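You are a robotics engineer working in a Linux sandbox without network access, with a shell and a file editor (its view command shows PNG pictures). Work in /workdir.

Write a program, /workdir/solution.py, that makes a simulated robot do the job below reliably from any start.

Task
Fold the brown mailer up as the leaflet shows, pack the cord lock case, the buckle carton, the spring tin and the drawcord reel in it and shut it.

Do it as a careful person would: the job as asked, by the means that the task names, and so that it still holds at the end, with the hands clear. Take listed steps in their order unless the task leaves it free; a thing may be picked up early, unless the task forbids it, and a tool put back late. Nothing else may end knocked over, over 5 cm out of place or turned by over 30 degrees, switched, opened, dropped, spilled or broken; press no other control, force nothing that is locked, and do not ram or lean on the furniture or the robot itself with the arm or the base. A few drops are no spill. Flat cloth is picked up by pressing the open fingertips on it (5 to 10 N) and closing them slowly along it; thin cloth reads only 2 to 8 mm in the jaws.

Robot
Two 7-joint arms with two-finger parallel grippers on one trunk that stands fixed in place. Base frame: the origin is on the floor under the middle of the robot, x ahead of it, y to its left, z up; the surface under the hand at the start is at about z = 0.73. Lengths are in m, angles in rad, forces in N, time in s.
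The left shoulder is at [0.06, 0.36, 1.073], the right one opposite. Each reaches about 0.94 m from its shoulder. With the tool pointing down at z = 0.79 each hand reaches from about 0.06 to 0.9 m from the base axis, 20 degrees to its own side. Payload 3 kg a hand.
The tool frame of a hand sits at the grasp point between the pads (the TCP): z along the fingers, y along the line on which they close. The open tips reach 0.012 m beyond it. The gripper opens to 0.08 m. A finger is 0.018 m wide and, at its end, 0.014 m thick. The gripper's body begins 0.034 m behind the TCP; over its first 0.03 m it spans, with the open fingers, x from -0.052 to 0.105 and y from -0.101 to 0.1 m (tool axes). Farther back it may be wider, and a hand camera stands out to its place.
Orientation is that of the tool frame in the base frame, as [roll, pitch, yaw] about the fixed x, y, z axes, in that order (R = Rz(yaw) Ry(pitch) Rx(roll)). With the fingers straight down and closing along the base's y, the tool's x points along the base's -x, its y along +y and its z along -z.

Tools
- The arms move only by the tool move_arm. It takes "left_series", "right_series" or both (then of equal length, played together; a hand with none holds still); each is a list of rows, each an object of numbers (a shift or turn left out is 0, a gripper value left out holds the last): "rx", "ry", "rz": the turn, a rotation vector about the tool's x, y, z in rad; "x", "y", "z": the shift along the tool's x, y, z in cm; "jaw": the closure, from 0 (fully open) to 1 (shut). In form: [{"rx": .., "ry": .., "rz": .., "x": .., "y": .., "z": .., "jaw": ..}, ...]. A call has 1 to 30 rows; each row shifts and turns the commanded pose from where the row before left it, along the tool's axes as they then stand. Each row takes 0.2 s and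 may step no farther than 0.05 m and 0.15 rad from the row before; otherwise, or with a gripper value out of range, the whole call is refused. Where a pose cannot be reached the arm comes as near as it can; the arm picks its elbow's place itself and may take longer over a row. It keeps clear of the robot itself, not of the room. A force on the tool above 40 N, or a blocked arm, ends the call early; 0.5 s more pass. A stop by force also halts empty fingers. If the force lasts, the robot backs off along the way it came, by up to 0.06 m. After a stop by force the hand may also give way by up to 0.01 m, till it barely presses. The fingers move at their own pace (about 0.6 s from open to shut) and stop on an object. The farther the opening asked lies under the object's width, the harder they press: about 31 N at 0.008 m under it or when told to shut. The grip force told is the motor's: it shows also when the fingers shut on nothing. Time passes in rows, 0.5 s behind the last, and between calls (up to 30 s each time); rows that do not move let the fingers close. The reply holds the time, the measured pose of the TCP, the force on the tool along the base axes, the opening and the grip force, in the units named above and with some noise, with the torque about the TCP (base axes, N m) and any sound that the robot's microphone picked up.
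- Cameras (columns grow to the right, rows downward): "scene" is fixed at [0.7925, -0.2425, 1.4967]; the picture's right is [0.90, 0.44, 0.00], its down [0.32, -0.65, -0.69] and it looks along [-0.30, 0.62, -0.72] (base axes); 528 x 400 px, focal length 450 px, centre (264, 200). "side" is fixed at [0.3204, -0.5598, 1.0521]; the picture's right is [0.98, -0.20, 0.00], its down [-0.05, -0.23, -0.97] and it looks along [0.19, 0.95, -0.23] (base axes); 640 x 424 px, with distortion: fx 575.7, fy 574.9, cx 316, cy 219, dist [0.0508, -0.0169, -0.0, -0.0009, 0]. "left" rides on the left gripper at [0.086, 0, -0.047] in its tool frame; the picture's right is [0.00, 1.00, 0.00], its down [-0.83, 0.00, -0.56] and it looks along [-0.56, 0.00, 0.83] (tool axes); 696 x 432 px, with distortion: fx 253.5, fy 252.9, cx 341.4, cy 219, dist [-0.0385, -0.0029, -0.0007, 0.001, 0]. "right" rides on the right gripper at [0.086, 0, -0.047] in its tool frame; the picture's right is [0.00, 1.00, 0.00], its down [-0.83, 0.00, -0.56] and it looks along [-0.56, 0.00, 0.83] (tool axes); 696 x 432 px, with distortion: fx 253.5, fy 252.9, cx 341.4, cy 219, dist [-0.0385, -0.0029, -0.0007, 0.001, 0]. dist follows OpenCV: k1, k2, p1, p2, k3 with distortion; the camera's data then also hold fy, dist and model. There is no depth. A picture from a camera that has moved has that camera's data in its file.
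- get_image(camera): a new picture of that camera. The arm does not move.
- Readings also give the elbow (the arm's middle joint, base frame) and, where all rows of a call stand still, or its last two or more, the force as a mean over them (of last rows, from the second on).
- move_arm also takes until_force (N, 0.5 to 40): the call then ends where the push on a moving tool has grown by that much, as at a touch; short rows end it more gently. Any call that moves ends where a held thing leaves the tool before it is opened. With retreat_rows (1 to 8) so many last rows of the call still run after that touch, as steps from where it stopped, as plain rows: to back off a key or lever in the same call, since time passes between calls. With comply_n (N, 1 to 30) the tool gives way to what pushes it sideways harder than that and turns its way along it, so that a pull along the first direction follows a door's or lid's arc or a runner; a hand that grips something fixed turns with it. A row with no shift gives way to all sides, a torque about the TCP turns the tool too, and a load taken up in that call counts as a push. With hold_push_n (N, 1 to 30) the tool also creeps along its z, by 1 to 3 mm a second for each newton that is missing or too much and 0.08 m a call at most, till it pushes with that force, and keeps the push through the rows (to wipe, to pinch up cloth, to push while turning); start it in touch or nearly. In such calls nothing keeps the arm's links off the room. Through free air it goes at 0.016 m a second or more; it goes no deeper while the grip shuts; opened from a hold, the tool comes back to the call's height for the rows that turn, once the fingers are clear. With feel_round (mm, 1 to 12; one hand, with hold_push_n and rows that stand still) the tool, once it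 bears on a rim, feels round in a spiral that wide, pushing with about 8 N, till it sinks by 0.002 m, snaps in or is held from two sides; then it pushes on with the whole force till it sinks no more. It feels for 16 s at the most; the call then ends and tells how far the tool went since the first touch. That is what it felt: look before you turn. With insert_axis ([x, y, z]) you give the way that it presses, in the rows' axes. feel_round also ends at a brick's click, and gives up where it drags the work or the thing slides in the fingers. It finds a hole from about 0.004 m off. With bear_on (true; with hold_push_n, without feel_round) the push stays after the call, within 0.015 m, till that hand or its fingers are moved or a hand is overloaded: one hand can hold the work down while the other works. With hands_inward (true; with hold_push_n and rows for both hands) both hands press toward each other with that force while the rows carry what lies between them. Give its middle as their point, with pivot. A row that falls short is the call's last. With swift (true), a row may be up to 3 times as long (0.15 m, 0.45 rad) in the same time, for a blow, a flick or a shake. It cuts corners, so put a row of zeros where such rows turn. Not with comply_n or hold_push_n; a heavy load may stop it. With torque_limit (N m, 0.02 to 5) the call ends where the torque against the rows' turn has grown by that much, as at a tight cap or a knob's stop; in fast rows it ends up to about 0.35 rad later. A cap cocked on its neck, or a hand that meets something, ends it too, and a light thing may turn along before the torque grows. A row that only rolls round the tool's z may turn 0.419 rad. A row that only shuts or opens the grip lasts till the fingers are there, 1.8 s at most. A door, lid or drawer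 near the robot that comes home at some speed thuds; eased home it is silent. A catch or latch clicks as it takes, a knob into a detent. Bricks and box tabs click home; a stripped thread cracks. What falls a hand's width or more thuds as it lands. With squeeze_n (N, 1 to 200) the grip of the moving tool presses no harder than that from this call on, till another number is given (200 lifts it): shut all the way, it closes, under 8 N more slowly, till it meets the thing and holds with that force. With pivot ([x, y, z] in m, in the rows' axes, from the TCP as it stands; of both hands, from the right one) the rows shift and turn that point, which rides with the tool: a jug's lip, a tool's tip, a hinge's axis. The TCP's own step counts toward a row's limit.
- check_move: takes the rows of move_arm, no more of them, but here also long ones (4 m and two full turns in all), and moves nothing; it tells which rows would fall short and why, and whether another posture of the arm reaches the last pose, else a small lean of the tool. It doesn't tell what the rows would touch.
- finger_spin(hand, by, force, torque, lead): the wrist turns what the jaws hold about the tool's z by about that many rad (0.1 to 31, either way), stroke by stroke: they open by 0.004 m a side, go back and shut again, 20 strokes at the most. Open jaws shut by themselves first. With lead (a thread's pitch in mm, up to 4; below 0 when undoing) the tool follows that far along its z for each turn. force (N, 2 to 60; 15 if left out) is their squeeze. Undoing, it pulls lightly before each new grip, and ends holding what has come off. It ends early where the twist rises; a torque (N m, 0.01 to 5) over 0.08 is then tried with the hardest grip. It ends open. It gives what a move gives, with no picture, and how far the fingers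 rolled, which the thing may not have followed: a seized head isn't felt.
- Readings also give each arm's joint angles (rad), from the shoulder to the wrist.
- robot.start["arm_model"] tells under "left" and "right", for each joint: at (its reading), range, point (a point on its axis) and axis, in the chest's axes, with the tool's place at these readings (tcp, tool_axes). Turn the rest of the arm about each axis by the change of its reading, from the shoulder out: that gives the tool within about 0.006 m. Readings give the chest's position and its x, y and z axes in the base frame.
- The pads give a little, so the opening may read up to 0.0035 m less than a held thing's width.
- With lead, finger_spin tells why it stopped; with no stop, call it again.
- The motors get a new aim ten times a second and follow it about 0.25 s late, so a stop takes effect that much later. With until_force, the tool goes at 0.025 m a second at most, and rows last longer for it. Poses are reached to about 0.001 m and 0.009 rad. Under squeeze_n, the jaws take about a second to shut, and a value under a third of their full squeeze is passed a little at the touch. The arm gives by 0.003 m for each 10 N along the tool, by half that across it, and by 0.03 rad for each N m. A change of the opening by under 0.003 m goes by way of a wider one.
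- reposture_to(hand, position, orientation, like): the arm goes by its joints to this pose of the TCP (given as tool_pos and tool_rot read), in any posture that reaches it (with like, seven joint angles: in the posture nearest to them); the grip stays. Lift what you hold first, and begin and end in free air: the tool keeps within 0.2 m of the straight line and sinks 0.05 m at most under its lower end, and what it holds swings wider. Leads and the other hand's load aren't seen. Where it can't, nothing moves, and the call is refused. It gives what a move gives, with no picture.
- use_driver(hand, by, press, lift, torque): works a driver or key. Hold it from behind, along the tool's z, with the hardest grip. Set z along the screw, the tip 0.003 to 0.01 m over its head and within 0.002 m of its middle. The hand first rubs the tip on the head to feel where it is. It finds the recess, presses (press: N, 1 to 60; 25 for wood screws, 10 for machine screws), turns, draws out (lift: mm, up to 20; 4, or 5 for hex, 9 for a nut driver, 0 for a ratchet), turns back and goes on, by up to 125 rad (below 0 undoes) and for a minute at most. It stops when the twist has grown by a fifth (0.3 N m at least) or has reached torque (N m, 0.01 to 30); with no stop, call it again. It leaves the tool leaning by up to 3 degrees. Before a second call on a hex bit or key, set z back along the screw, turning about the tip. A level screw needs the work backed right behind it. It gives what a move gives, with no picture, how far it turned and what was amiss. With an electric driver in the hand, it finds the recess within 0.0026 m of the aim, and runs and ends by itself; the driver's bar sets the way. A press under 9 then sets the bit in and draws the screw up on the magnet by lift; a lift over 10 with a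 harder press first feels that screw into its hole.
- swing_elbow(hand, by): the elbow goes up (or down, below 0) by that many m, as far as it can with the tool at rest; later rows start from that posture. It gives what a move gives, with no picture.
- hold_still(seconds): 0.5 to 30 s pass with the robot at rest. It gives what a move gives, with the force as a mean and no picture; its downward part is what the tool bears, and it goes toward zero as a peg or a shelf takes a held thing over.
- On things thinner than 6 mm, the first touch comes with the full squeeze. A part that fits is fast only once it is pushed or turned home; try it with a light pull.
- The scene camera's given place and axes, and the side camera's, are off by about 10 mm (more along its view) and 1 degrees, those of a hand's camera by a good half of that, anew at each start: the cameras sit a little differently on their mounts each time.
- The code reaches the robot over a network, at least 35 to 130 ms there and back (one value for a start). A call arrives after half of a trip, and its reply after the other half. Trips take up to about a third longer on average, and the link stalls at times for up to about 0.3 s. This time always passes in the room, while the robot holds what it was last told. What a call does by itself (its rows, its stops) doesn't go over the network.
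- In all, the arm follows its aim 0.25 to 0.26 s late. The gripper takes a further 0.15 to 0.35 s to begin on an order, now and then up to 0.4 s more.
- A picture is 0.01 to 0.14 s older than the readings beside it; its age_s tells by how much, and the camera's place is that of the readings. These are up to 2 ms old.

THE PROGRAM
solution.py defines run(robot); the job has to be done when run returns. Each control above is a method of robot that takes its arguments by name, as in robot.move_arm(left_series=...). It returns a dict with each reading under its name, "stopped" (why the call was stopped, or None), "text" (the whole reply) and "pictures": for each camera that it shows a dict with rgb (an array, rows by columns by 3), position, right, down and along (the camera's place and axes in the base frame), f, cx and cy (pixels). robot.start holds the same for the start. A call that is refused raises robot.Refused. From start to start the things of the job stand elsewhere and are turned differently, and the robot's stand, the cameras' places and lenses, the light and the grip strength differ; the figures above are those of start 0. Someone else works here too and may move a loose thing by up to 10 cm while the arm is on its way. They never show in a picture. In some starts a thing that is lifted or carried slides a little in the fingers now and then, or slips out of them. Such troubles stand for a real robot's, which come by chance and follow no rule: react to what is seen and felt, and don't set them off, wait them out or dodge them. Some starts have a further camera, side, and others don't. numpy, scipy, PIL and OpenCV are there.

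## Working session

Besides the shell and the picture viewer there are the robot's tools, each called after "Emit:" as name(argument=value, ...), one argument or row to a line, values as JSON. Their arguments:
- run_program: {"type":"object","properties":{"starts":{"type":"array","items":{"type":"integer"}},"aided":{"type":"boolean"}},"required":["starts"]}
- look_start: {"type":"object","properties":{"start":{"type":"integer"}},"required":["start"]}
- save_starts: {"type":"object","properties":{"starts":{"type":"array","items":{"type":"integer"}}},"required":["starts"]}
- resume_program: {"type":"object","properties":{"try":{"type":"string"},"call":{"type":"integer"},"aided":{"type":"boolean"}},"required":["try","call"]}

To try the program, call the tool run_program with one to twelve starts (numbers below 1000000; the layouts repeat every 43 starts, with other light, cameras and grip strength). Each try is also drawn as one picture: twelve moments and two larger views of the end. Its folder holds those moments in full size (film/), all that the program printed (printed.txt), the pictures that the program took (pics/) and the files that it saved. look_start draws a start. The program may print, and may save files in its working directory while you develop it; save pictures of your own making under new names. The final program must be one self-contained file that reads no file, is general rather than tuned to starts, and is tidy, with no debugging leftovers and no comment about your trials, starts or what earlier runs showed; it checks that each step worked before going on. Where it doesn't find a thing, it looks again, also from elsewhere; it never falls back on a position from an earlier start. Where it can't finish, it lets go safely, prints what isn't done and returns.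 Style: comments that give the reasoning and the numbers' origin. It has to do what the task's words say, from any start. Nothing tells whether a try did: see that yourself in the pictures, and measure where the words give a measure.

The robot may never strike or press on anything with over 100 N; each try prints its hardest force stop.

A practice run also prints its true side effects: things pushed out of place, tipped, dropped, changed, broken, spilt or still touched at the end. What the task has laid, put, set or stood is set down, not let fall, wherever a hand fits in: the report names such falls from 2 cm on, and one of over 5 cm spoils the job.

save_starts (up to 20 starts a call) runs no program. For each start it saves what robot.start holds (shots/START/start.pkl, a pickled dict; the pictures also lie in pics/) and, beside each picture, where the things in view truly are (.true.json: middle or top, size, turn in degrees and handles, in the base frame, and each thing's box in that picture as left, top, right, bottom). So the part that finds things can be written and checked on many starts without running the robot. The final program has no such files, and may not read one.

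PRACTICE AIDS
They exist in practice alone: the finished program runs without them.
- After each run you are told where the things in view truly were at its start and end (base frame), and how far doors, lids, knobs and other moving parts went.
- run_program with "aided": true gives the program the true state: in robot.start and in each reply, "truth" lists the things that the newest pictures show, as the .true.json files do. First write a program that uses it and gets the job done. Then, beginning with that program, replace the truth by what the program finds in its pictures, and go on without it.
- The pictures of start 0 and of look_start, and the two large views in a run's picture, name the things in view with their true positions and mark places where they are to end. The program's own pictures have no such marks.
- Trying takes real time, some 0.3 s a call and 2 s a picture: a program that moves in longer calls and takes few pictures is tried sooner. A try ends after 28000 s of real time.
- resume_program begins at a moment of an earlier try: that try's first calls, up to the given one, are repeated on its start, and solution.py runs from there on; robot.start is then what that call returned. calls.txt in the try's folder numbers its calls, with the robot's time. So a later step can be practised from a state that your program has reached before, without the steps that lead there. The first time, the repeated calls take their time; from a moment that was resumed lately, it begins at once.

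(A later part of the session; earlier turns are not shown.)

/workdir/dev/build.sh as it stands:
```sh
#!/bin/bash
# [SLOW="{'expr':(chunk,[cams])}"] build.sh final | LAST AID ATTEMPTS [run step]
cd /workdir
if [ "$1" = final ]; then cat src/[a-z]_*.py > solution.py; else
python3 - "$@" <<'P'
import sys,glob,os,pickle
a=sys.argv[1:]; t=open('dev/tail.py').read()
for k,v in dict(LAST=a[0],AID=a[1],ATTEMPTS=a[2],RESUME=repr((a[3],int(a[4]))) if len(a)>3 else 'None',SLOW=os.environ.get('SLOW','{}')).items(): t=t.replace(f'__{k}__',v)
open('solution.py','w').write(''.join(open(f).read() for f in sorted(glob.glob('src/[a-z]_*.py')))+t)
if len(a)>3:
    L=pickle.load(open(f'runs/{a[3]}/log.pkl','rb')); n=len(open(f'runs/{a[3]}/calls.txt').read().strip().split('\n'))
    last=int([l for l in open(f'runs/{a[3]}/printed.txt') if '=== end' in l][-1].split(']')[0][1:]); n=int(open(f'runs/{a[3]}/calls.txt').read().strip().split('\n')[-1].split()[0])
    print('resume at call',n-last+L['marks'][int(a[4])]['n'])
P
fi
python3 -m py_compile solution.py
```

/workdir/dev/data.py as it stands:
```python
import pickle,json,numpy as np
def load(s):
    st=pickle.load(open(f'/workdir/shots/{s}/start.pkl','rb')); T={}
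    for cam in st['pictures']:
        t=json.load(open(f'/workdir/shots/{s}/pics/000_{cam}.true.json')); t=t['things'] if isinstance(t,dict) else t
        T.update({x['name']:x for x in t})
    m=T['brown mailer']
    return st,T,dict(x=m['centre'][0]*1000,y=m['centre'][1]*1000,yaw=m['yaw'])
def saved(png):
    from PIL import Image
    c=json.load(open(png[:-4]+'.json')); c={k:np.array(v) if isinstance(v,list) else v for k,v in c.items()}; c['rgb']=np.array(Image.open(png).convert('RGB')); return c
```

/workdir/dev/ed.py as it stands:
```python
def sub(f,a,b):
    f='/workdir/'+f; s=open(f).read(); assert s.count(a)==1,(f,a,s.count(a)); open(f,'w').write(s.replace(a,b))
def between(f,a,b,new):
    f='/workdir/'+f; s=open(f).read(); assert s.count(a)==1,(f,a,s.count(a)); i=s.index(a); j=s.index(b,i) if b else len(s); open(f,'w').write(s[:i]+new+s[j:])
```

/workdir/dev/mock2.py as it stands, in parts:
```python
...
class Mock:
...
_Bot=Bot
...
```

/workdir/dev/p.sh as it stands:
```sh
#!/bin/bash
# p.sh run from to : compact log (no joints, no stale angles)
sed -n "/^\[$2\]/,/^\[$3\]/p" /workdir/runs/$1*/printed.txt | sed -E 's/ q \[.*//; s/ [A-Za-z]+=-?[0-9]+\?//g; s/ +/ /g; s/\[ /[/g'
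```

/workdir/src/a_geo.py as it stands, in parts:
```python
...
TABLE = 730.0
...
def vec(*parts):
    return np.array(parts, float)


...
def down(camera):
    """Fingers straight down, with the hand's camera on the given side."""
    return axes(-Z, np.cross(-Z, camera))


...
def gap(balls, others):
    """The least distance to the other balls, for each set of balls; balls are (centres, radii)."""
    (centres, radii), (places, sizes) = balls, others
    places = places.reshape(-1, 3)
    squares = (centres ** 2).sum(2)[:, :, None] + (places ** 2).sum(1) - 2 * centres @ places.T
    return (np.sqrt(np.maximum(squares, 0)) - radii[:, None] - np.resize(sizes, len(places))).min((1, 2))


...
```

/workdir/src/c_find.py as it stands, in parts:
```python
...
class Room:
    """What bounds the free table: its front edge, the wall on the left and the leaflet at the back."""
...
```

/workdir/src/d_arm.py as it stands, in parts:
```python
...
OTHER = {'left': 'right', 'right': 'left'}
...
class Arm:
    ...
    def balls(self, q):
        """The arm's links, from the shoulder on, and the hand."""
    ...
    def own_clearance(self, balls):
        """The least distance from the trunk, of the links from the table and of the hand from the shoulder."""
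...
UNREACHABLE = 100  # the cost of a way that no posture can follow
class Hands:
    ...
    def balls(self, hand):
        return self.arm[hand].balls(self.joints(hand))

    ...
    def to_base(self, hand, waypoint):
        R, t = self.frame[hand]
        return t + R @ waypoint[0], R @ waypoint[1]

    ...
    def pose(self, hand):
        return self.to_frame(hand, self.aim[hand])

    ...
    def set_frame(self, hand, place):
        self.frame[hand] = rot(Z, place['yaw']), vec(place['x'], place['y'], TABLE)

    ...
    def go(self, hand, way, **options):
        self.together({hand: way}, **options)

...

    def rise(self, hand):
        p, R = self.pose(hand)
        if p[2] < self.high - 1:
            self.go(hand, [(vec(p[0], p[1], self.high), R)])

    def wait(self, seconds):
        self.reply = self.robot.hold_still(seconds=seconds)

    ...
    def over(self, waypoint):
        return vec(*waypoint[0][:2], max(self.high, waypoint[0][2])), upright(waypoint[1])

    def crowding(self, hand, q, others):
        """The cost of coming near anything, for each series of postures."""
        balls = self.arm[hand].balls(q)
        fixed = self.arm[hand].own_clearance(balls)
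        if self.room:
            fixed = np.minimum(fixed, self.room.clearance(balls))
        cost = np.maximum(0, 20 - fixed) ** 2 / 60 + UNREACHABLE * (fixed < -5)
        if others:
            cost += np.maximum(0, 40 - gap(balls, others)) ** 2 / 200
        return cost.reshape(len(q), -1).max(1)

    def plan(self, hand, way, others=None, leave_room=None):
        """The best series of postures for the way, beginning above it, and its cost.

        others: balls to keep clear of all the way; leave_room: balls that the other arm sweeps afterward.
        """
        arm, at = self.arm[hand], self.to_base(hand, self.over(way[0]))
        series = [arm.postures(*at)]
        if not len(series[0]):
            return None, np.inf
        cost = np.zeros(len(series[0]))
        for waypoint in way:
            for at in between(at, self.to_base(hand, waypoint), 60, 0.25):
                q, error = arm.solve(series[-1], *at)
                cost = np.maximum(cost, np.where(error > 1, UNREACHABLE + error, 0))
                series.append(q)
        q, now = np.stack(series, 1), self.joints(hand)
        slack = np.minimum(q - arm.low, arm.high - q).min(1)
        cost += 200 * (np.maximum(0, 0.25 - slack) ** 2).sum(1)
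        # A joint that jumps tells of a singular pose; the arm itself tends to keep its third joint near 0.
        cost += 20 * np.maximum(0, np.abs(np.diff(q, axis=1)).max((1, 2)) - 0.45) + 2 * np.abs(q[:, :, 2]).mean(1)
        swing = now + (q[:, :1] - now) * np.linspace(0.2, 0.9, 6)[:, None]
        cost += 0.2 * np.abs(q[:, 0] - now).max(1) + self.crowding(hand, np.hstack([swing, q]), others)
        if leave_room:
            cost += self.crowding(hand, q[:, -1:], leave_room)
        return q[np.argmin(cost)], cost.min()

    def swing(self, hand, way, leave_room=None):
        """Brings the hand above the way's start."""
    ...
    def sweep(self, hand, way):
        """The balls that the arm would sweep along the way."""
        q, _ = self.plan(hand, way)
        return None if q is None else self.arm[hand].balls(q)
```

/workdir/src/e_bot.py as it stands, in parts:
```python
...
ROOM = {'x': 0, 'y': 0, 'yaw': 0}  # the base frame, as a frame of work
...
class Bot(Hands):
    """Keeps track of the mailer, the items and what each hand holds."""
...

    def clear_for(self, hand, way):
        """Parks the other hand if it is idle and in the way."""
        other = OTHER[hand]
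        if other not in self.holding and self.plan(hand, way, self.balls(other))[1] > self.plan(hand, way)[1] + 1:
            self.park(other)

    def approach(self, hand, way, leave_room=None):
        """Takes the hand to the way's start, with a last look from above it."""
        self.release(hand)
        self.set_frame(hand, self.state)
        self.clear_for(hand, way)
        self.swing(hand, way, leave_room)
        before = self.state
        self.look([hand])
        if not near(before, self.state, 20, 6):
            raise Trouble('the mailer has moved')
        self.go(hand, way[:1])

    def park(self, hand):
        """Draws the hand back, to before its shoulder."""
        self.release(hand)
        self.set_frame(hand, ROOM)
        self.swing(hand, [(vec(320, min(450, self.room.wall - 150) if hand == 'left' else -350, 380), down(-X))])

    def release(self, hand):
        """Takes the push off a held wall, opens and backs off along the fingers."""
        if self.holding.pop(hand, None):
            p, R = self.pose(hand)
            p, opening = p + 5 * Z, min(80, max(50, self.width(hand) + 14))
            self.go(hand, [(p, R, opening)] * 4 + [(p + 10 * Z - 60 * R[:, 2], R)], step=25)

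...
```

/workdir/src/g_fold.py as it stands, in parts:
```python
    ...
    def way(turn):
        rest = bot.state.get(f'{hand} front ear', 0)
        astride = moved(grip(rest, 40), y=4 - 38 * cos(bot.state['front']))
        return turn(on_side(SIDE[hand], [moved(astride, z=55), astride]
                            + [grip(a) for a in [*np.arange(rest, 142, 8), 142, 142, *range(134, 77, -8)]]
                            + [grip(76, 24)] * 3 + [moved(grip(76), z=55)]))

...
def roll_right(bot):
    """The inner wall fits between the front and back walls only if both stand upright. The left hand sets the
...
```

```bash
cd /workdir/dev; python3 - <<'E'
from ed import *
d='src/d_arm.py'
between(d,"    def rise(self, hand):","    def wait(",'''    def rise(self, hand):
        """Straight up, and upright once it is clear: leaning, the wrist might come too near the shoulder."""
        p, R = self.pose(hand)
        if p[2] < self.high - 1:
            self.go(hand, [(vec(p[0], p[1], min(p[2] + 45, self.high)), R), self.over((p, R))])

''')
between(d,"        fixed = self.arm[hand].own_clearance(balls)","        if others:",'''        cost = np.maximum(0, 20 - self.arm[hand].own_clearance(balls)) ** 2 / 60
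        if self.room:
            # The robot keeps clear of itself, but not of the room.
            clearance = self.room.clearance(balls)
            cost += np.maximum(0, 25 - clearance) ** 2 / 60 + UNREACHABLE * (clearance < -5)
''')
sub(d,"""        for waypoint in way:
            for at in between(at, self.to_base(hand, waypoint), 60, 0.25):""","""        for waypoint in [*way, self.over(way[-1])]:
            last = len(series) - 1
            for at in between(at, self.to_base(hand, waypoint), 60, 0.25):""")
sub(d,"self.crowding(hand, q[:, -1:], leave_room)","self.crowding(hand, q[:, last, None], leave_room)")
sub(d,'"""The best series of postures for the way, beginning above it, and its cost.','"""The best series of postures for the way, beginning and ending above it, and its cost.')
e='src/e_bot.py'
between(e,"    def clear_for(","    def approach(",'''    def clear_for(self, hand, way):
        """Parks the other hand if it is idle and in the way."""
        other = OTHER[hand]
        if other not in self.holding and self.plan(hand, way, self.balls(other))[1] > self.plan(hand, way)[1] + 1:
            self.park(other, self.sweep(hand, way))

''')
between(e,"    def park(","    def release(",'''    def park(self, hand, leave_room=None):
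        """Draws the hand back to its own side."""
        self.release(hand)
        self.set_frame(hand, ROOM)
        y = min(480, self.room.wall - 150) if hand == 'left' else -380
        ways = [[(vec(x, y, z), down(camera))] for x, z, camera in ((320, 380, -X), (330, 560, -X), (640, 420, -X))]
        self.swing(hand, min(ways, key=lambda way: self.plan(hand, way, None, leave_room)[1]), leave_room)

''')
E
cat > t1.py <<'E'
import sys; sys.argv=sys.argv[:1]
exec(open('mock2.py').read())
import pickle
L=pickle.load(open('/workdir/runs/049_start0/log.pkl','rb')); r=Mock(0); bot=r.bot=Bot(r); m=L['marks'][7]
room=Room.__new__(Room); room.__dict__=m['room']; bot.room=room; bot.state=L['looks'][-1]['got']; bot.high=298; bot.place=m['place']
def plan(s,hand,way,*a):
    q,c=_Bot.plan(s,hand,way,*a); s.lastcost=c
    if hand=='right' and len(way)>12:
        B=s.arm[hand].balls(q); centres,radii=B[0][:,1:],B[1][1:]
        trunk = np.hypot(centres[:, :, 0] + 30, centres[:, :, 1]) - 40 - radii
        table = centres[:, :11, 2] - TABLE - 20 - radii[:11]
        shoulder = np.linalg.norm(centres[:, 6:] - vec(*s.arm[hand].points[0, :2], 1000), axis=2) - 90 - radii[6:]
        print(c,[(x.min().round(),np.unravel_index(x.argmin(),x.shape)) for x in (trunk,table,shoulder)],room.clearance(B).min(),gap(B,s.balls('left')).min()); print(q[::3])
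    return q,c
Bot.plan=plan
roll_right(bot)
E
python3 t1.py 2>&1 | tail -16
```

```text
[[-0.1 -0.2  0.6  2.4  0.2  0.9 -1.1]
 [-0.   0.1  0.6  2.6  0.8  0.3 -1.7]
 [-0.1  0.5  0.7  2.4  1.2  0.1 -2.2]
 [-0.2  0.5  0.8  2.4  1.3  0.2 -2.3]
 [-0.1  0.5  0.8  2.4  1.3  0.2 -1.9]
 [ 0.   0.5  0.7  2.4  1.3  0.2 -1.4]
 [ 0.1  0.4  0.6  2.4  1.3  0.2 -0.8]
 [ 0.4  0.4  0.4  2.4  1.   0.2  0.1]
 [ 0.9  0.4 -0.   2.4  0.6  0.1  1.1]
 [ 2.   0.7 -0.9  2.4  0.5  0.2  1.9]
 [ 1.9  0.8 -0.8  2.3  0.5  0.2  1.9]
 [ 1.6  0.7 -0.6  2.2  0.4  0.3  1.6]
 [ 1.2  0.6 -0.3  2.1  0.4  0.5  1. ]
 [ 1.1  0.6 -0.3  2.1  0.3  0.5  0.6]
 [ 1.2  0.4 -0.4  2.1  0.2  0.7  0.7]
 [ 1.2  0.1 -0.4  2.   0.1  1.   0.8]]
```

```bash
cd /workdir/dev; python3 t1.py 2>&1 | head -3; cd ..; dev/build.sh 99 1 1 049_start0 7;  cd dev; (python3 mock2.py $(seq 0 42) > /tmp/mock_a.txt 2>&1 &)
```

```text
29.570396644758695 [(np.float64(-17.0), (np.int64(29), np.int64(2))), (np.float64(140.0), (np.int64(31), np.int64(7))), (np.float64(180.0), (np.int64(4), np.int64(2)))] 247.52004457836523 42.11071927754735
[[-0.1 -0.2  0.6  2.4  0.2  0.9 -1.1]
 [-0.   0.1  0.6  2.6  0.8  0.3 -1.7]
resume at call 178
```

Emit:
resume_program(
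  try="049_start0",
  call=178,
  aided=true,
)

```text
start 0: the program ran to its end; ended at 478 s after 65 calls; force stops 0; side effects: none; picture: runs/050_start0/film.png
truly, at the start (base frame, m): brown mailer middle [0.448, 0.131, 0.731], turned -64.0 degrees; cord lock case middle [0.448, 0.426, 0.741], turned 75.0 degrees; brown mailer inside top [0.451, 0.133, 0.733], turned -64.0 degrees; buckle carton middle [0.6, 0.409, 0.74], turned -19.0 degrees; spring tin middle [0.742, 0.546, 0.74], turned 11.0 degrees; drawcord reel middle [0.36, 0.527, 0.74], turned 147.0 degrees; brown mailer right outer wall middle [0.501, 0.021, 0.731], turned to -0.0 degrees (shut 90.0, open 0.0); brown mailer right wall top middle [0.515, -0.008, 0.731], turned to 0.0 degrees (shut 90.0, open 0.0); brown mailer right front ear middle [0.422, -0.008, 0.731], turned to -0.0 degrees (shut 90.0, open 0.0); brown mailer right back ear middle [0.572, 0.065, 0.731], turned to 0.0 degrees (shut 90.0, open 0.0); brown mailer right inner wall middle [0.529, -0.037, 0.731], turned to 0.0 degrees (shut 90.0, open 0.0); brown mailer front wall middle [0.372, 0.095, 0.731], turned to 0.0 degrees (shut 90.0, open 0.0); brown mailer back wall middle [0.524, 0.168, 0.731], turned to -0.0 degrees (shut 90.0, open 0.0); brown mailer right lid wing middle [0.644, 0.112, 0.731], turned to 0.0 degrees (shut 90.0, open 0.0); brown mailer lid middle [0.598, 0.204, 0.731], turned to -0.0 degrees (shut 90.0, open 0.0); liner ring middle [0.475, -0.165, 0.75], turned -90.0 degrees
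truly, at the end (base frame, m): brown mailer middle [0.48, 0.127, 0.731], turned -89.0 degrees; cord lock case middle [0.448, 0.426, 0.741], turned 75.0 degrees; brown mailer inside top [0.484, 0.127, 0.733], turned -89.0 degrees; buckle carton middle [0.6, 0.409, 0.74], turned -19.0 degrees; spring tin middle [0.834, 0.546, 0.74], turned 15.0 degrees; drawcord reel middle [0.36, 0.527, 0.74], turned 147.0 degrees; mailer leaflet middle [0.871, 0.256, 0.863], turned -89.0 degrees; rotor nut middle [0.395, -0.265, 0.741], turned -90.0 degrees; brown mailer left lid wing middle [0.541, 0.232, 0.844], turned to -0.4 degrees (shut 90.0, open 0.0); rotor middle [0.495, -0.3, 0.743], turned -78.0 degrees; liner ring middle [0.475, -0.165, 0.75], turned -90.0 degrees
truly, parts that move: brown mailer right outer wall turns from 90 (shut) to 0 (open) degrees: -0 at the start, -0.2 to 92.6 on the way, 89.6 at the end; brown mailer right wall top turns from 90 (shut) to 0 (open) degrees: 0 at the start, -0.2 to 97 on the way, 81.6 at the end; brown mailer right front ear turns from 90 (shut) to 0 (open) degrees: -0 at the start, -0 to 133.3 on the way, 89.5 at the end; brown mailer right back ear turns from 90 (shut) to 0 (open) degrees: 0 at the start, 0 to 145.6 on the way, 89.4 at the end; brown mailer right inner wall turns from 90 (shut) to 0 (open) degrees: 0 at the start, 0 to 108.5 on the way, 97.6 at the end; brown mailer front wall turns from 90 (shut) to 0 (open) degrees: 0 at the start, 0 to 89.7 on the way, 89.7 at the end; brown mailer back wall turns from 90 (shut) to 0 (open) degrees: -0 at the start, -0 to 86.4 on the way, 84.6 at the end; brown mailer right lid wing turns from 90 (shut) to 0 (open) degrees: 0 at the start, -0.8 to 1.3 on the way, 0.2 at the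 end
 lbe=89? lI=90? lP=89? rO=90 lO=90? lfe=90 rP=82 rI=98 rbe=89 B=85 L=4 M(2,-1,2) y-1 t0 q [ 0.1 -0.3  0.2  2.5  0.1  0.9  0.3]
[54] LOOK l 0.97 err(-1.3,0.7) 0.2 R3(+3) lbe86(-3) lO91(+2) rP92(+11) rI94(-3) lP82(-7) lI94(+4)
[55]     release:873 r [ 88 -55 117] e [ 0.5 -1.4  1.1] F [ 0.4 -0.1 -0.1] w 50.2 | F=90 rfe=90 lbe=89? lI=90? lP=89? rO=90 lO=90? lfe=90? rP=82 rI=98 rbe=89 B=85 L=4 M(2,1,1) y-0 t0 q [ 0.5  0.3  0.4  2.4  0.9  0.2 -1.6]
[56]     swing:754 r [425  40 300] e [ 0.3 -0.8  1.5] F [0.2 0.1 0.5] w 50.2 | F=90? rfe=90 lbe=89? lI=90 lP=89 rO=90? lO=90 lfe=90 rP=82 rI=98? rbe=89? B=85? L=4 M(480,127,1) y-89 t0 q [ 0.6  0.   0.2  2.1 -0.   1.  -0.8]
[57]    swing r cost 0.2 [-0.1 -1.   0.   2.8  0.   1.4 -0.1] 
[57] === 9 packing the spring tin t=463 real 254
[58]    swing l cost 0.5 [-0.1  0.5 -0.2  1.5  0.1  1.2  0.8] 
[59]     pick:1030 l [-412  270  130] e [-0.8  0.4 -0.2] F [ 0.3 -0.2  0.2] w 57.4 | F=90? rfe=90? lbe=89 lI=90 lP=89 rO=90? lO=90 lfe=90? rP=82? rI=98? rbe=89? B=85? L=4? M(1,-1,1) y-0 t0 q [-0.1  0.7 -0.2  1.5  0.1  0.9  0.7]
[60] SPOT spring tin (743,550) err(1.3,4.1) 0 score 0.85
[61]     pick:1043 l [-416  271   53] e [-0.5 -1.4 -0.4] F [ 0.1  0.7 -0.2] w 57.4 | F=90? rfe=90? lbe=89 lI=90 lP=89 rO=90? lO=90 lfe=90 rP=82? rI=98? rbe=89? B=85? L=4? M(1,-1,1) y-0 t0 q [-0.2  0.9 -0.1  1.5  0.2  0.8  0.7]
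[62]     pick:1044 l [-416  271   23] e [ 0.2 -0.4 -0.2] F [ 0.5 -0.3 -0.7] w 57.4 | F=90? rfe=90? lbe=89 lI=90 lP=89 rO=90? lO=90 lfe=90 rP=82? rI=98? rbe=89? B=85? L=4? M(1,-1,1) y-0 t0 q [-0.2  0.9 -0.1  1.5  0.2  0.7  0.7]
[63]     pick:1045 l [-416  271   23] e [ 0.4 -0.4 -0.2] F [ 0.5  0.2 -0.7] w 0.1 | F=90? rfe=90? lbe=89 lI=90 lP=89 rO=90? lO=90 lfe=90 rP=82? rI=98? rbe=89? B=85? L=4? M(1,-1,1) y-0 t0 q [-0.2  0.9 -0.1  1.5  0.2  0.7  0.7]
packing the spring tin: the spring tin is not in the jaws
[64]     release:873 l [-416  271   98] e [ 0.3  0.2 -1. ] F [ 0.4 -0.3 -0.5] w 50.4 | F=90? rfe=90? lbe=89 lI=90 lP=89 rO=90? lO=90 lfe=90? rP=82? rI=98? rbe=89? B=85? L=4? M(1,-1,1) y-0 t0 q [-0.1  0.8 -0.2  1.5  0.2  0.8  0.7]
[65]     let_go:882 l [-416  271  300] e [ 2.5 -0.5  0.8] F [-0.4  1.1 -0.8] w 50.4 | F=90? rfe=90? lbe=89? lI=90? lP=89? rO=90? lO=90? lfe=90? rP=82? rI=98? rbe=89? B=85? L=4? M(1,-1,1) y-0 t0 q [-0.1  0.5 -0.2  1.4  0.1  1.2  0.7]
Not done: packing the spring tin
[65] === end t=478 real 269 F=90? rfe=90? lbe=89? lI=90? lP=89? rO=90? lO=90? lfe=90? rP=82? rI=98? rbe=89? B=85? L=4? M(1,-1,1) y-0 t0
```

```bash
cd /workdir; dev/p.sh 050 0 54 | cut -c1-170 | sed -E 's/ (lbe|lfe|rbe|rfe)=[0-9]+//g'; cat /tmp/mock_a.txt | cut -c1-220
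```

```text
[0] === 7 rolling in the right wall t=0 real 0
[1] swing:754 l [-117 104 294] e [-0.7 0.1 0.2] F [-0.3 0.2 -0.3] w 49.8 | L=5 M(3,2,1) y-0 t0
[2] swing l cost 2.2 [1.4 0. -1.2 2.2 0. 0.9 1.8] 
[3] LOOK l 1.00 err(-1.4,1.7) 0.5 F63(-8) lfe72(+3) rbe78(+6) rfe74(+4)
[4] approach:858 l [-123 107 202] e [0.2 0.4 -0.8] F [-0.4 0.3 -0.1] w 60.2 | lO=34 B=73 L=5 M(1,-2,1) y-0 t0
[5] pinch:1256 l [-74 96 153] e [-0.5 -1.3 1.4] F [-0.1 0.3 0. ] w 60.2 | lO=34 B=73 L=5 M(1,-2,1) y-0 t0
[6] pinch:1257 l [-74 96 153] e [-0.5 -1.5 1.3] F [0.5 -0.1 0.9] w 2.7 | lO=34 B=72 L=5 M(1,-2,2) y-0 t0
[7] hold_lid:1421 l [-74 96 149] e [-0.7 1.3 4.3] F [0.7 3. 10.5] w 2.7 | lO=34 B=70 L=8 M(1,-1,3) y-0 t1
[8] hold_lid:1422 l [-74 77 153] e [-0.6 1.6 4.4] F [0.3 3.7 11. ] w 2.6 | lO=34 B=78 L=4 M(1,-1,2) y1 t0
[9] swing:754 r [214 -30 299] e [0.3 0.1 -0.4] F [0.3 0.1 0. ] w 0.0 | lO=34 B=78 L=4 M(1,-1,2) y1 t0
[10] swing r cost 28.1 [-0.5 -0.3 1.1 2.4 0.3 1. -1.2] 
[11] LOOK r 1.00 err(0.8,-0.0) -0.3 F66(-4) lfe72(+3) rbe79(+7) rfe74(+4)
[12] approach:858 r [224 -28 95] e [0.9 -0. -0.3] F [-0.6 -0.4 0. ] w 0.0 | rO=42 B=79 L=4 M(-1,0,2) y0 t0
[14] roll_right:1601 r [99 -67 92] e [-0.9 -0.1 1.3] F [2.9 0.1 1.2] w 66.4 | F=65 rO=93 rP=12 rI=10 L=6 M(-1,-1,4) y-1 t3
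[15] roll_right:1602 l [-74 52 153] e [-1. 3. 6.5] F [-1.1 4.5 16.2] w 2.7 | F=65 rO=92 rP=12 rI=10 L=9 M(1,-2,2) y1 t0
[16] roll_right:1603 r [81 -34 73] e [0.6 -0.8 1.3] F [1.5 -4. 2.5] w 66.7 | F=86 rO=90 rP=58 rI=10 L=8 M(-1,0,1) y0 t0
[17] roll_right:1604 r [74 -38 57] e [0. -0.8 1.9] F [-0.2 2. 3.2] w 55.8 | F=85 rO=90 rP=95 rI=16 L=7 M(-1,0,1) y0 t0
[18] roll_right:1605 r [72 -22 47] e [0.4 -0.4 1.3] F [-0.4 -0.9 2.4] w 49.4 | F=85 rO=90 rP=97 rI=25 L=6 M(-1,0,1) y0 t0
[19] seat_wall:1570 r [87 -22 34] e [-1.8 -0. 1.7] F [-7.2 1.3 0.9] w 21.5 | F=85 rO=89 rP=93 rI=69 L=6 M(0,0,1) y0 t0
[20] seat_wall:1574 r [88 -22 32] e [-1.2 -0.2 4.1] F [-4.1 0.8 7. ] w 18.4 | F=83 rO=89 rP=85 rI=80 L=7 M(0,0,1) y0 t0
[21] seat_wall:1575 r [88 -22 32] e [2.5 -0.4 4.3] F [4.8 -1.2 11.4] w 9.2 | F=82 rO=90 rP=72 rI=108 L=7 M(0,0,1) y0 t0
[22] seat_wall:1578 r [88 -22 32] e [2.5 -0.8 4.4] F [-0.2 -0.2 -0.3] w 9.4 | F=82 rO=90 rP=73 rI=107 L=7 M(0,-1,2) y0 t0
[23] seat_wall:1579 r [90 -22 24] e [0.4 0.4 3.8] F [3. -2.9 9.3] w 9.6 | F=83 rO=90 rP=80 rI=100 L=7 M(0,-1,1) y0 t0
[24] NOTE ['heard: click, click']
[24] seat_wall:1580 r [90 -22 21] e [0.3 0.5 6.6] F [3.8 -3.2 14.4] w 9.8 | F=83 rO=90 rP=80 rI=100 L=7 M(0,-1,1) y0 t0
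[25] seat_wall:1581 r [90 -22 21] e [-0.2 0.9 6.8] F [0.2 0.3 1.4] w 14.6 | F=83 rO=90 rP=80 rI=99 L=6 M(0,-1,1) y0 t0
[26] seat_wall:1582 r [85 -22 37] e [1.3 -0.6 -0.3] F [0.5 0.6 0. ] w 29.5 | F=83 rO=90 rP=81 rI=98 L=6 M(0,-1,2) y0 t0
[27] seat_wall:1585 r [85 -22 298] e [2.7 0.1 0.4] F [-0.4 0.7 -0.2] w 29.5 | lO=27 B=86 L=6 M(0,-1,2) y0 t0
[28] LOOK r 0.96 err(0.7,1.1) 0.5 F91(+8) lbe72(-3) lO30(+3) rO91(+1) rP93(+12) rI95(-3)
[28] === 8 rolling in the left wall t=405 real 112
[29] swing:754 r [84 -23 301] e [2.1 0.4 0.2] F [0. 0. 0.6] w 29.5 | lO=27 B=86 L=6 M(-1,-1,2) y-0 t0
[30] swing r cost 0.6 [0.9 0.1 -0. 2.1 0. 1. -0.7] 
[31] LOOK r 0.98 err(-0.2,-0.3) 0.2 lbe70(-5) rP92(+11) rI94(-4)
[32] approach:858 r [63 -53 101] e [1.4 0.1 2.2] F [-0.4 0.1 -0.9] w 49.8 | F=83 rO=90 rP=81 rI=98 L=6 M(0,0,2) y-0 t0
[33] pinch:1256 r [63 -54 51] e [-0.8 -1.2 1.2] F [-0.2 0.5 -0.1] w 49.8 | F=83 rO=90 rP=81 rI=98 B=86 L=6 M(0,0,2) y-0 t0
[34] pinch:1257 r [63 -54 51] e [-1.5 -0.6 2. ] F [-1.7 -0.1 1. ] w 2.8 | F=88 rO=90 rP=82 rI=98 B=86 L=8 M(0,1,2) y1 t1
[35] roll_left:1614 r [63 -55 48] e [-1.4 0.2 3.9] F [-5.3 0.5 5.9] w 2.8 | F=89 rO=90 rP=82 rI=98 B=86 L=6 M(0,1,1) y1 t0
[36] release:873 l [-116 51 210] e [0.6 -0.7 0.3] F [0.5 0.4 -0.2] w 50.3 | F=89 rO=90 rP=82 rI=98 B=86 M(3,-1,1) y1 t0
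[37] swing:754 l [-118 55 301] e [0.4 0.7 0.1] F [-0.6 1.3 0.9] w 50.3 | F=89 rO=90 rP=82 rI=98 B=86 L=5 M(2,1,2) y-0 t0
[38] swing l cost 5.7 [-0.4 -0.5 0.3 2.6 0.2 1. -1.7] 
[39] LOOK l 0.96 err(-1.1,1.1) 0.6 B90(+4) L2(-3) R3(+3) lbe71(-4) lfe73(+3) lO12(-15) rP92(+11) rI94(-4)
[40] approach:858 l [-240 -28 60] e [1.2 -0.9 0.1] F [0.1 -0.7 0.5] w 0.1 | F=90 rO=90 lO=10 rP=82 rI=98 B=86 M(1,-1,2) y-1 t0
[42] roll_left:1621 l [-112 -12 103] e [-0.6 -0.2 0.3] F [-0.9 -0.3 1.2] w 0.1 | F=89 lI=4 lP=18 rO=90 lO=80 rP=82 rI=98 M(3,1,1) y-1 t0
[43] roll_left:1621 l [-78 -12 75] e [1.4 -0.7 1.1] F [-1. 0.1 1. ] w 55.2 | F=89 lI=10 lP=78 rO=90 lO=90 rP=82 rI=98 M(3,-0,1) y-1 t0
[44] roll_left:1621 l [-72 -12 47] e [0.6 0.3 1.7] F [0.7 0.7 2.1] w 50.5 | F=89 lI=32 lP=90 rO=90 lO=90 rP=82 rI=98 M(3,-0,1) y-1 t0
[45] seat_wall:1570 l [-87 -12 34] e [2.8 -0.4 1.7] F [5.4 -2.5 4. ] w 19.6 | F=89 lI=77 lP=88 rO=90 lO=89 rP=82 rI=98 M(1,-1,1) y-1 t0
[46] seat_wall:1574 l [-88 -12 32] e [2.9 -0.3 4.2] F [2.4 -0.9 8.1] w 17.4 | F=90 lI=86 lP=81 rO=90 lO=89 rP=82 rI=98 M(1,-1,1) y-1 t0
[47] seat_wall:1575 l [-88 -12 32] e [-0.4 -0. 4. ] F [-4.9 -2.3 10. ] w 9.3 | F=90 lI=110 lP=70 rO=90 lO=90 rP=82 rI=98 M(2,-1,1) y-1 t0
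[48] seat_wall:1578 l [-88 -12 32] e [-0.8 -0.2 4.1] F [-0.9 1.4 1.4] w 9.3 | F=90 lI=109 lP=72 rO=90 lO=90 rP=82 rI=98 M(1,-1,1) y-1 t0
[49] NOTE ['heard: click, click']
[49] seat_wall:1579 l [-90 -12 24] e [1.3 0.4 3.5] F [1.6 -1.1 7.2] w 9.4 | F=90 lI=99 lP=82 rO=90 lO=90 rP=82 rI=98 M(1,-1,1) y-1 t0
[50] seat_wall:1580 l [-90 -12 21] e [1.3 0.6 6.4] F [1.4 -3.3 15.1] w 9.4 | F=90 lI=98 lP=82 rO=90 lO=90 rP=82 rI=98 M(1,-1,1) y-1 t0
[51] seat_wall:1581 l [-90 -12 21] e [1.2 0.3 6.6] F [0.3 -0.2 0.5] w 14.5 | F=90 lI=97 lP=82 rO=90 lO=90 rP=82 rI=98 M(1,-1,1) y-1 t0
[52] seat_wall:1582 l [-85 -12 37] e [-0.2 -0.5 -0.5] F [0.7 0.5 0.5] w 30.7 | F=90 lI=90 lP=89 rO=90 lO=90 rP=82 rI=98 M(2,-1,2) y-1 t0
[53] seat_wall:1585 l [-85 -12 301] e [1.1 1.5 2.4] F [1.2 -0.1 -0.4] w 30.7 | F=90 rO=90 rP=82 rI=98 B=85 L=4 M(2,-1,2) y-1 t0
[54] LOOK l 0.97 err(-1.3,0.7) 0.2 R3(+3) lbe86(-3) lO91(+2) rP92(+11) rI94(-3) lP82(-7) lI94(+4)
0 X420/490 Y124 sim 541 cpu 41 []  5:c14s0.00 7:c25 15:c12 !!16 the right arm cannot reach
1 X420/490 Y84 sim 560 cpu 39 [c]  2:r-29 7:c15 13:c13 !!16 the right arm cannot reach
2 X425/505 Y36 sim 556 cpu 38 [s]  2:s0.02 !!16 the right arm cannot reach
3 X420/490 Y188 sim 204 cpu 25 [c]  2:g-8 3:g-8 !!5 the right arm cannot reach
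4 X420/490 Y34 sim 484 cpu 37 [b]  !!13 the right arm cannot reach
5 X379/490 Y134 sim 570 cpu 46 [sd]  2:s0.00 3:s0.00 5:c13 7:c29 13:c13 15:c13 !!16 the right arm cannot reach
6 X407/490 Y136 sim 573 cpu 43 [b]  5:c15s0.00 7:c29 12:c45 13:c14 15:c13 !!16 the right arm cannot reach
7 X397/490 Y124 sim 575 cpu 42 [cb]  2:c15 5:c15s0.00 7:c25 15:c12 !!16 the right arm cannot reach
8 X420/490 Y78 sim 546 cpu 37 []  2:c17g-19 3:g-19 7:c15 13:c13 !!16 the right arm cannot reach
9 X420/490 Y82 sim 543 cpu 38 []  7:c15 13:c13 !!16 the right arm cannot reach
10 X389/490 Y32 sim 470 cpu 40 []  2:r-31 !!13 the right arm cannot reach
11 X420/490 Y26 sim 575 cpu 44 [d]  13:c13 !!16 the right arm cannot reach
12 X395/490 Y142 sim 541 cpu 36 []  2:r-5 5:c14 7:c31 13:c15 15:c13 !!16 the right arm cannot reach
13 X420/490 Y24 sim 543 cpu 37 []  13:c13 !!16 the right arm cannot reach
14 X417/490 Y30 sim 559 cpu 33 [b]  2:s0.00 3:c23g-29s0.00 13:c15 !!16 the right arm cannot reach
15 X449/529 Y78 sim 607 cpu 40 [b]  16:c14
```

```bash
cd /workdir; cat /tmp/mock_a.txt | tail -60; wc -l src/*; ps aux | grep mock | head
```

```text
0 X420/490 Y124 sim 541 cpu 41 []  5:c14s0.00 7:c25 15:c12 !!16 the right arm cannot reach
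1 X420/490 Y84 sim 560 cpu 39 [c]  2:r-29 7:c15 13:c13 !!16 the right arm cannot reach
2 X425/505 Y36 sim 556 cpu 38 [s]  2:s0.02 !!16 the right arm cannot reach
3 X420/490 Y188 sim 204 cpu 25 [c]  2:g-8 3:g-8 !!5 the right arm cannot reach
4 X420/490 Y34 sim 484 cpu 37 [b]  !!13 the right arm cannot reach
5 X379/490 Y134 sim 570 cpu 46 [sd]  2:s0.00 3:s0.00 5:c13 7:c29 13:c13 15:c13 !!16 the right arm cannot reach
6 X407/490 Y136 sim 573 cpu 43 [b]  5:c15s0.00 7:c29 12:c45 13:c14 15:c13 !!16 the right arm cannot reach
7 X397/490 Y124 sim 575 cpu 42 [cb]  2:c15 5:c15s0.00 7:c25 15:c12 !!16 the right arm cannot reach
8 X420/490 Y78 sim 546 cpu 37 []  2:c17g-19 3:g-19 7:c15 13:c13 !!16 the right arm cannot reach
9 X420/490 Y82 sim 543 cpu 38 []  7:c15 13:c13 !!16 the right arm cannot reach
10 X389/490 Y32 sim 470 cpu 40 []  2:r-31 !!13 the right arm cannot reach
11 X420/490 Y26 sim 575 cpu 44 [d]  13:c13 !!16 the right arm cannot reach
12 X395/490 Y142 sim 541 cpu 36 []  2:r-5 5:c14 7:c31 13:c15 15:c13 !!16 the right arm cannot reach
13 X420/490 Y24 sim 543 cpu 37 []  13:c13 !!16 the right arm cannot reach
14 X417/490 Y30 sim 559 cpu 33 [b]  2:s0.00 3:c23g-29s0.00 13:c15 !!16 the right arm cannot reach
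15 X449/529 Y78 sim 607 cpu 40 [b]  16:c14
  171 src/a_geo.py
  184 src/b_see.py
  135 src/c_find.py
  279 src/d_arm.py
  190 src/e_bot.py
  203 src/f_items.py
  580 src/g_fold.py
   42 src/h_run.py
 1784 total
agent     7225  0.0  0.0   4320  2648 ?        S    01:50   0:00 grep mock
```

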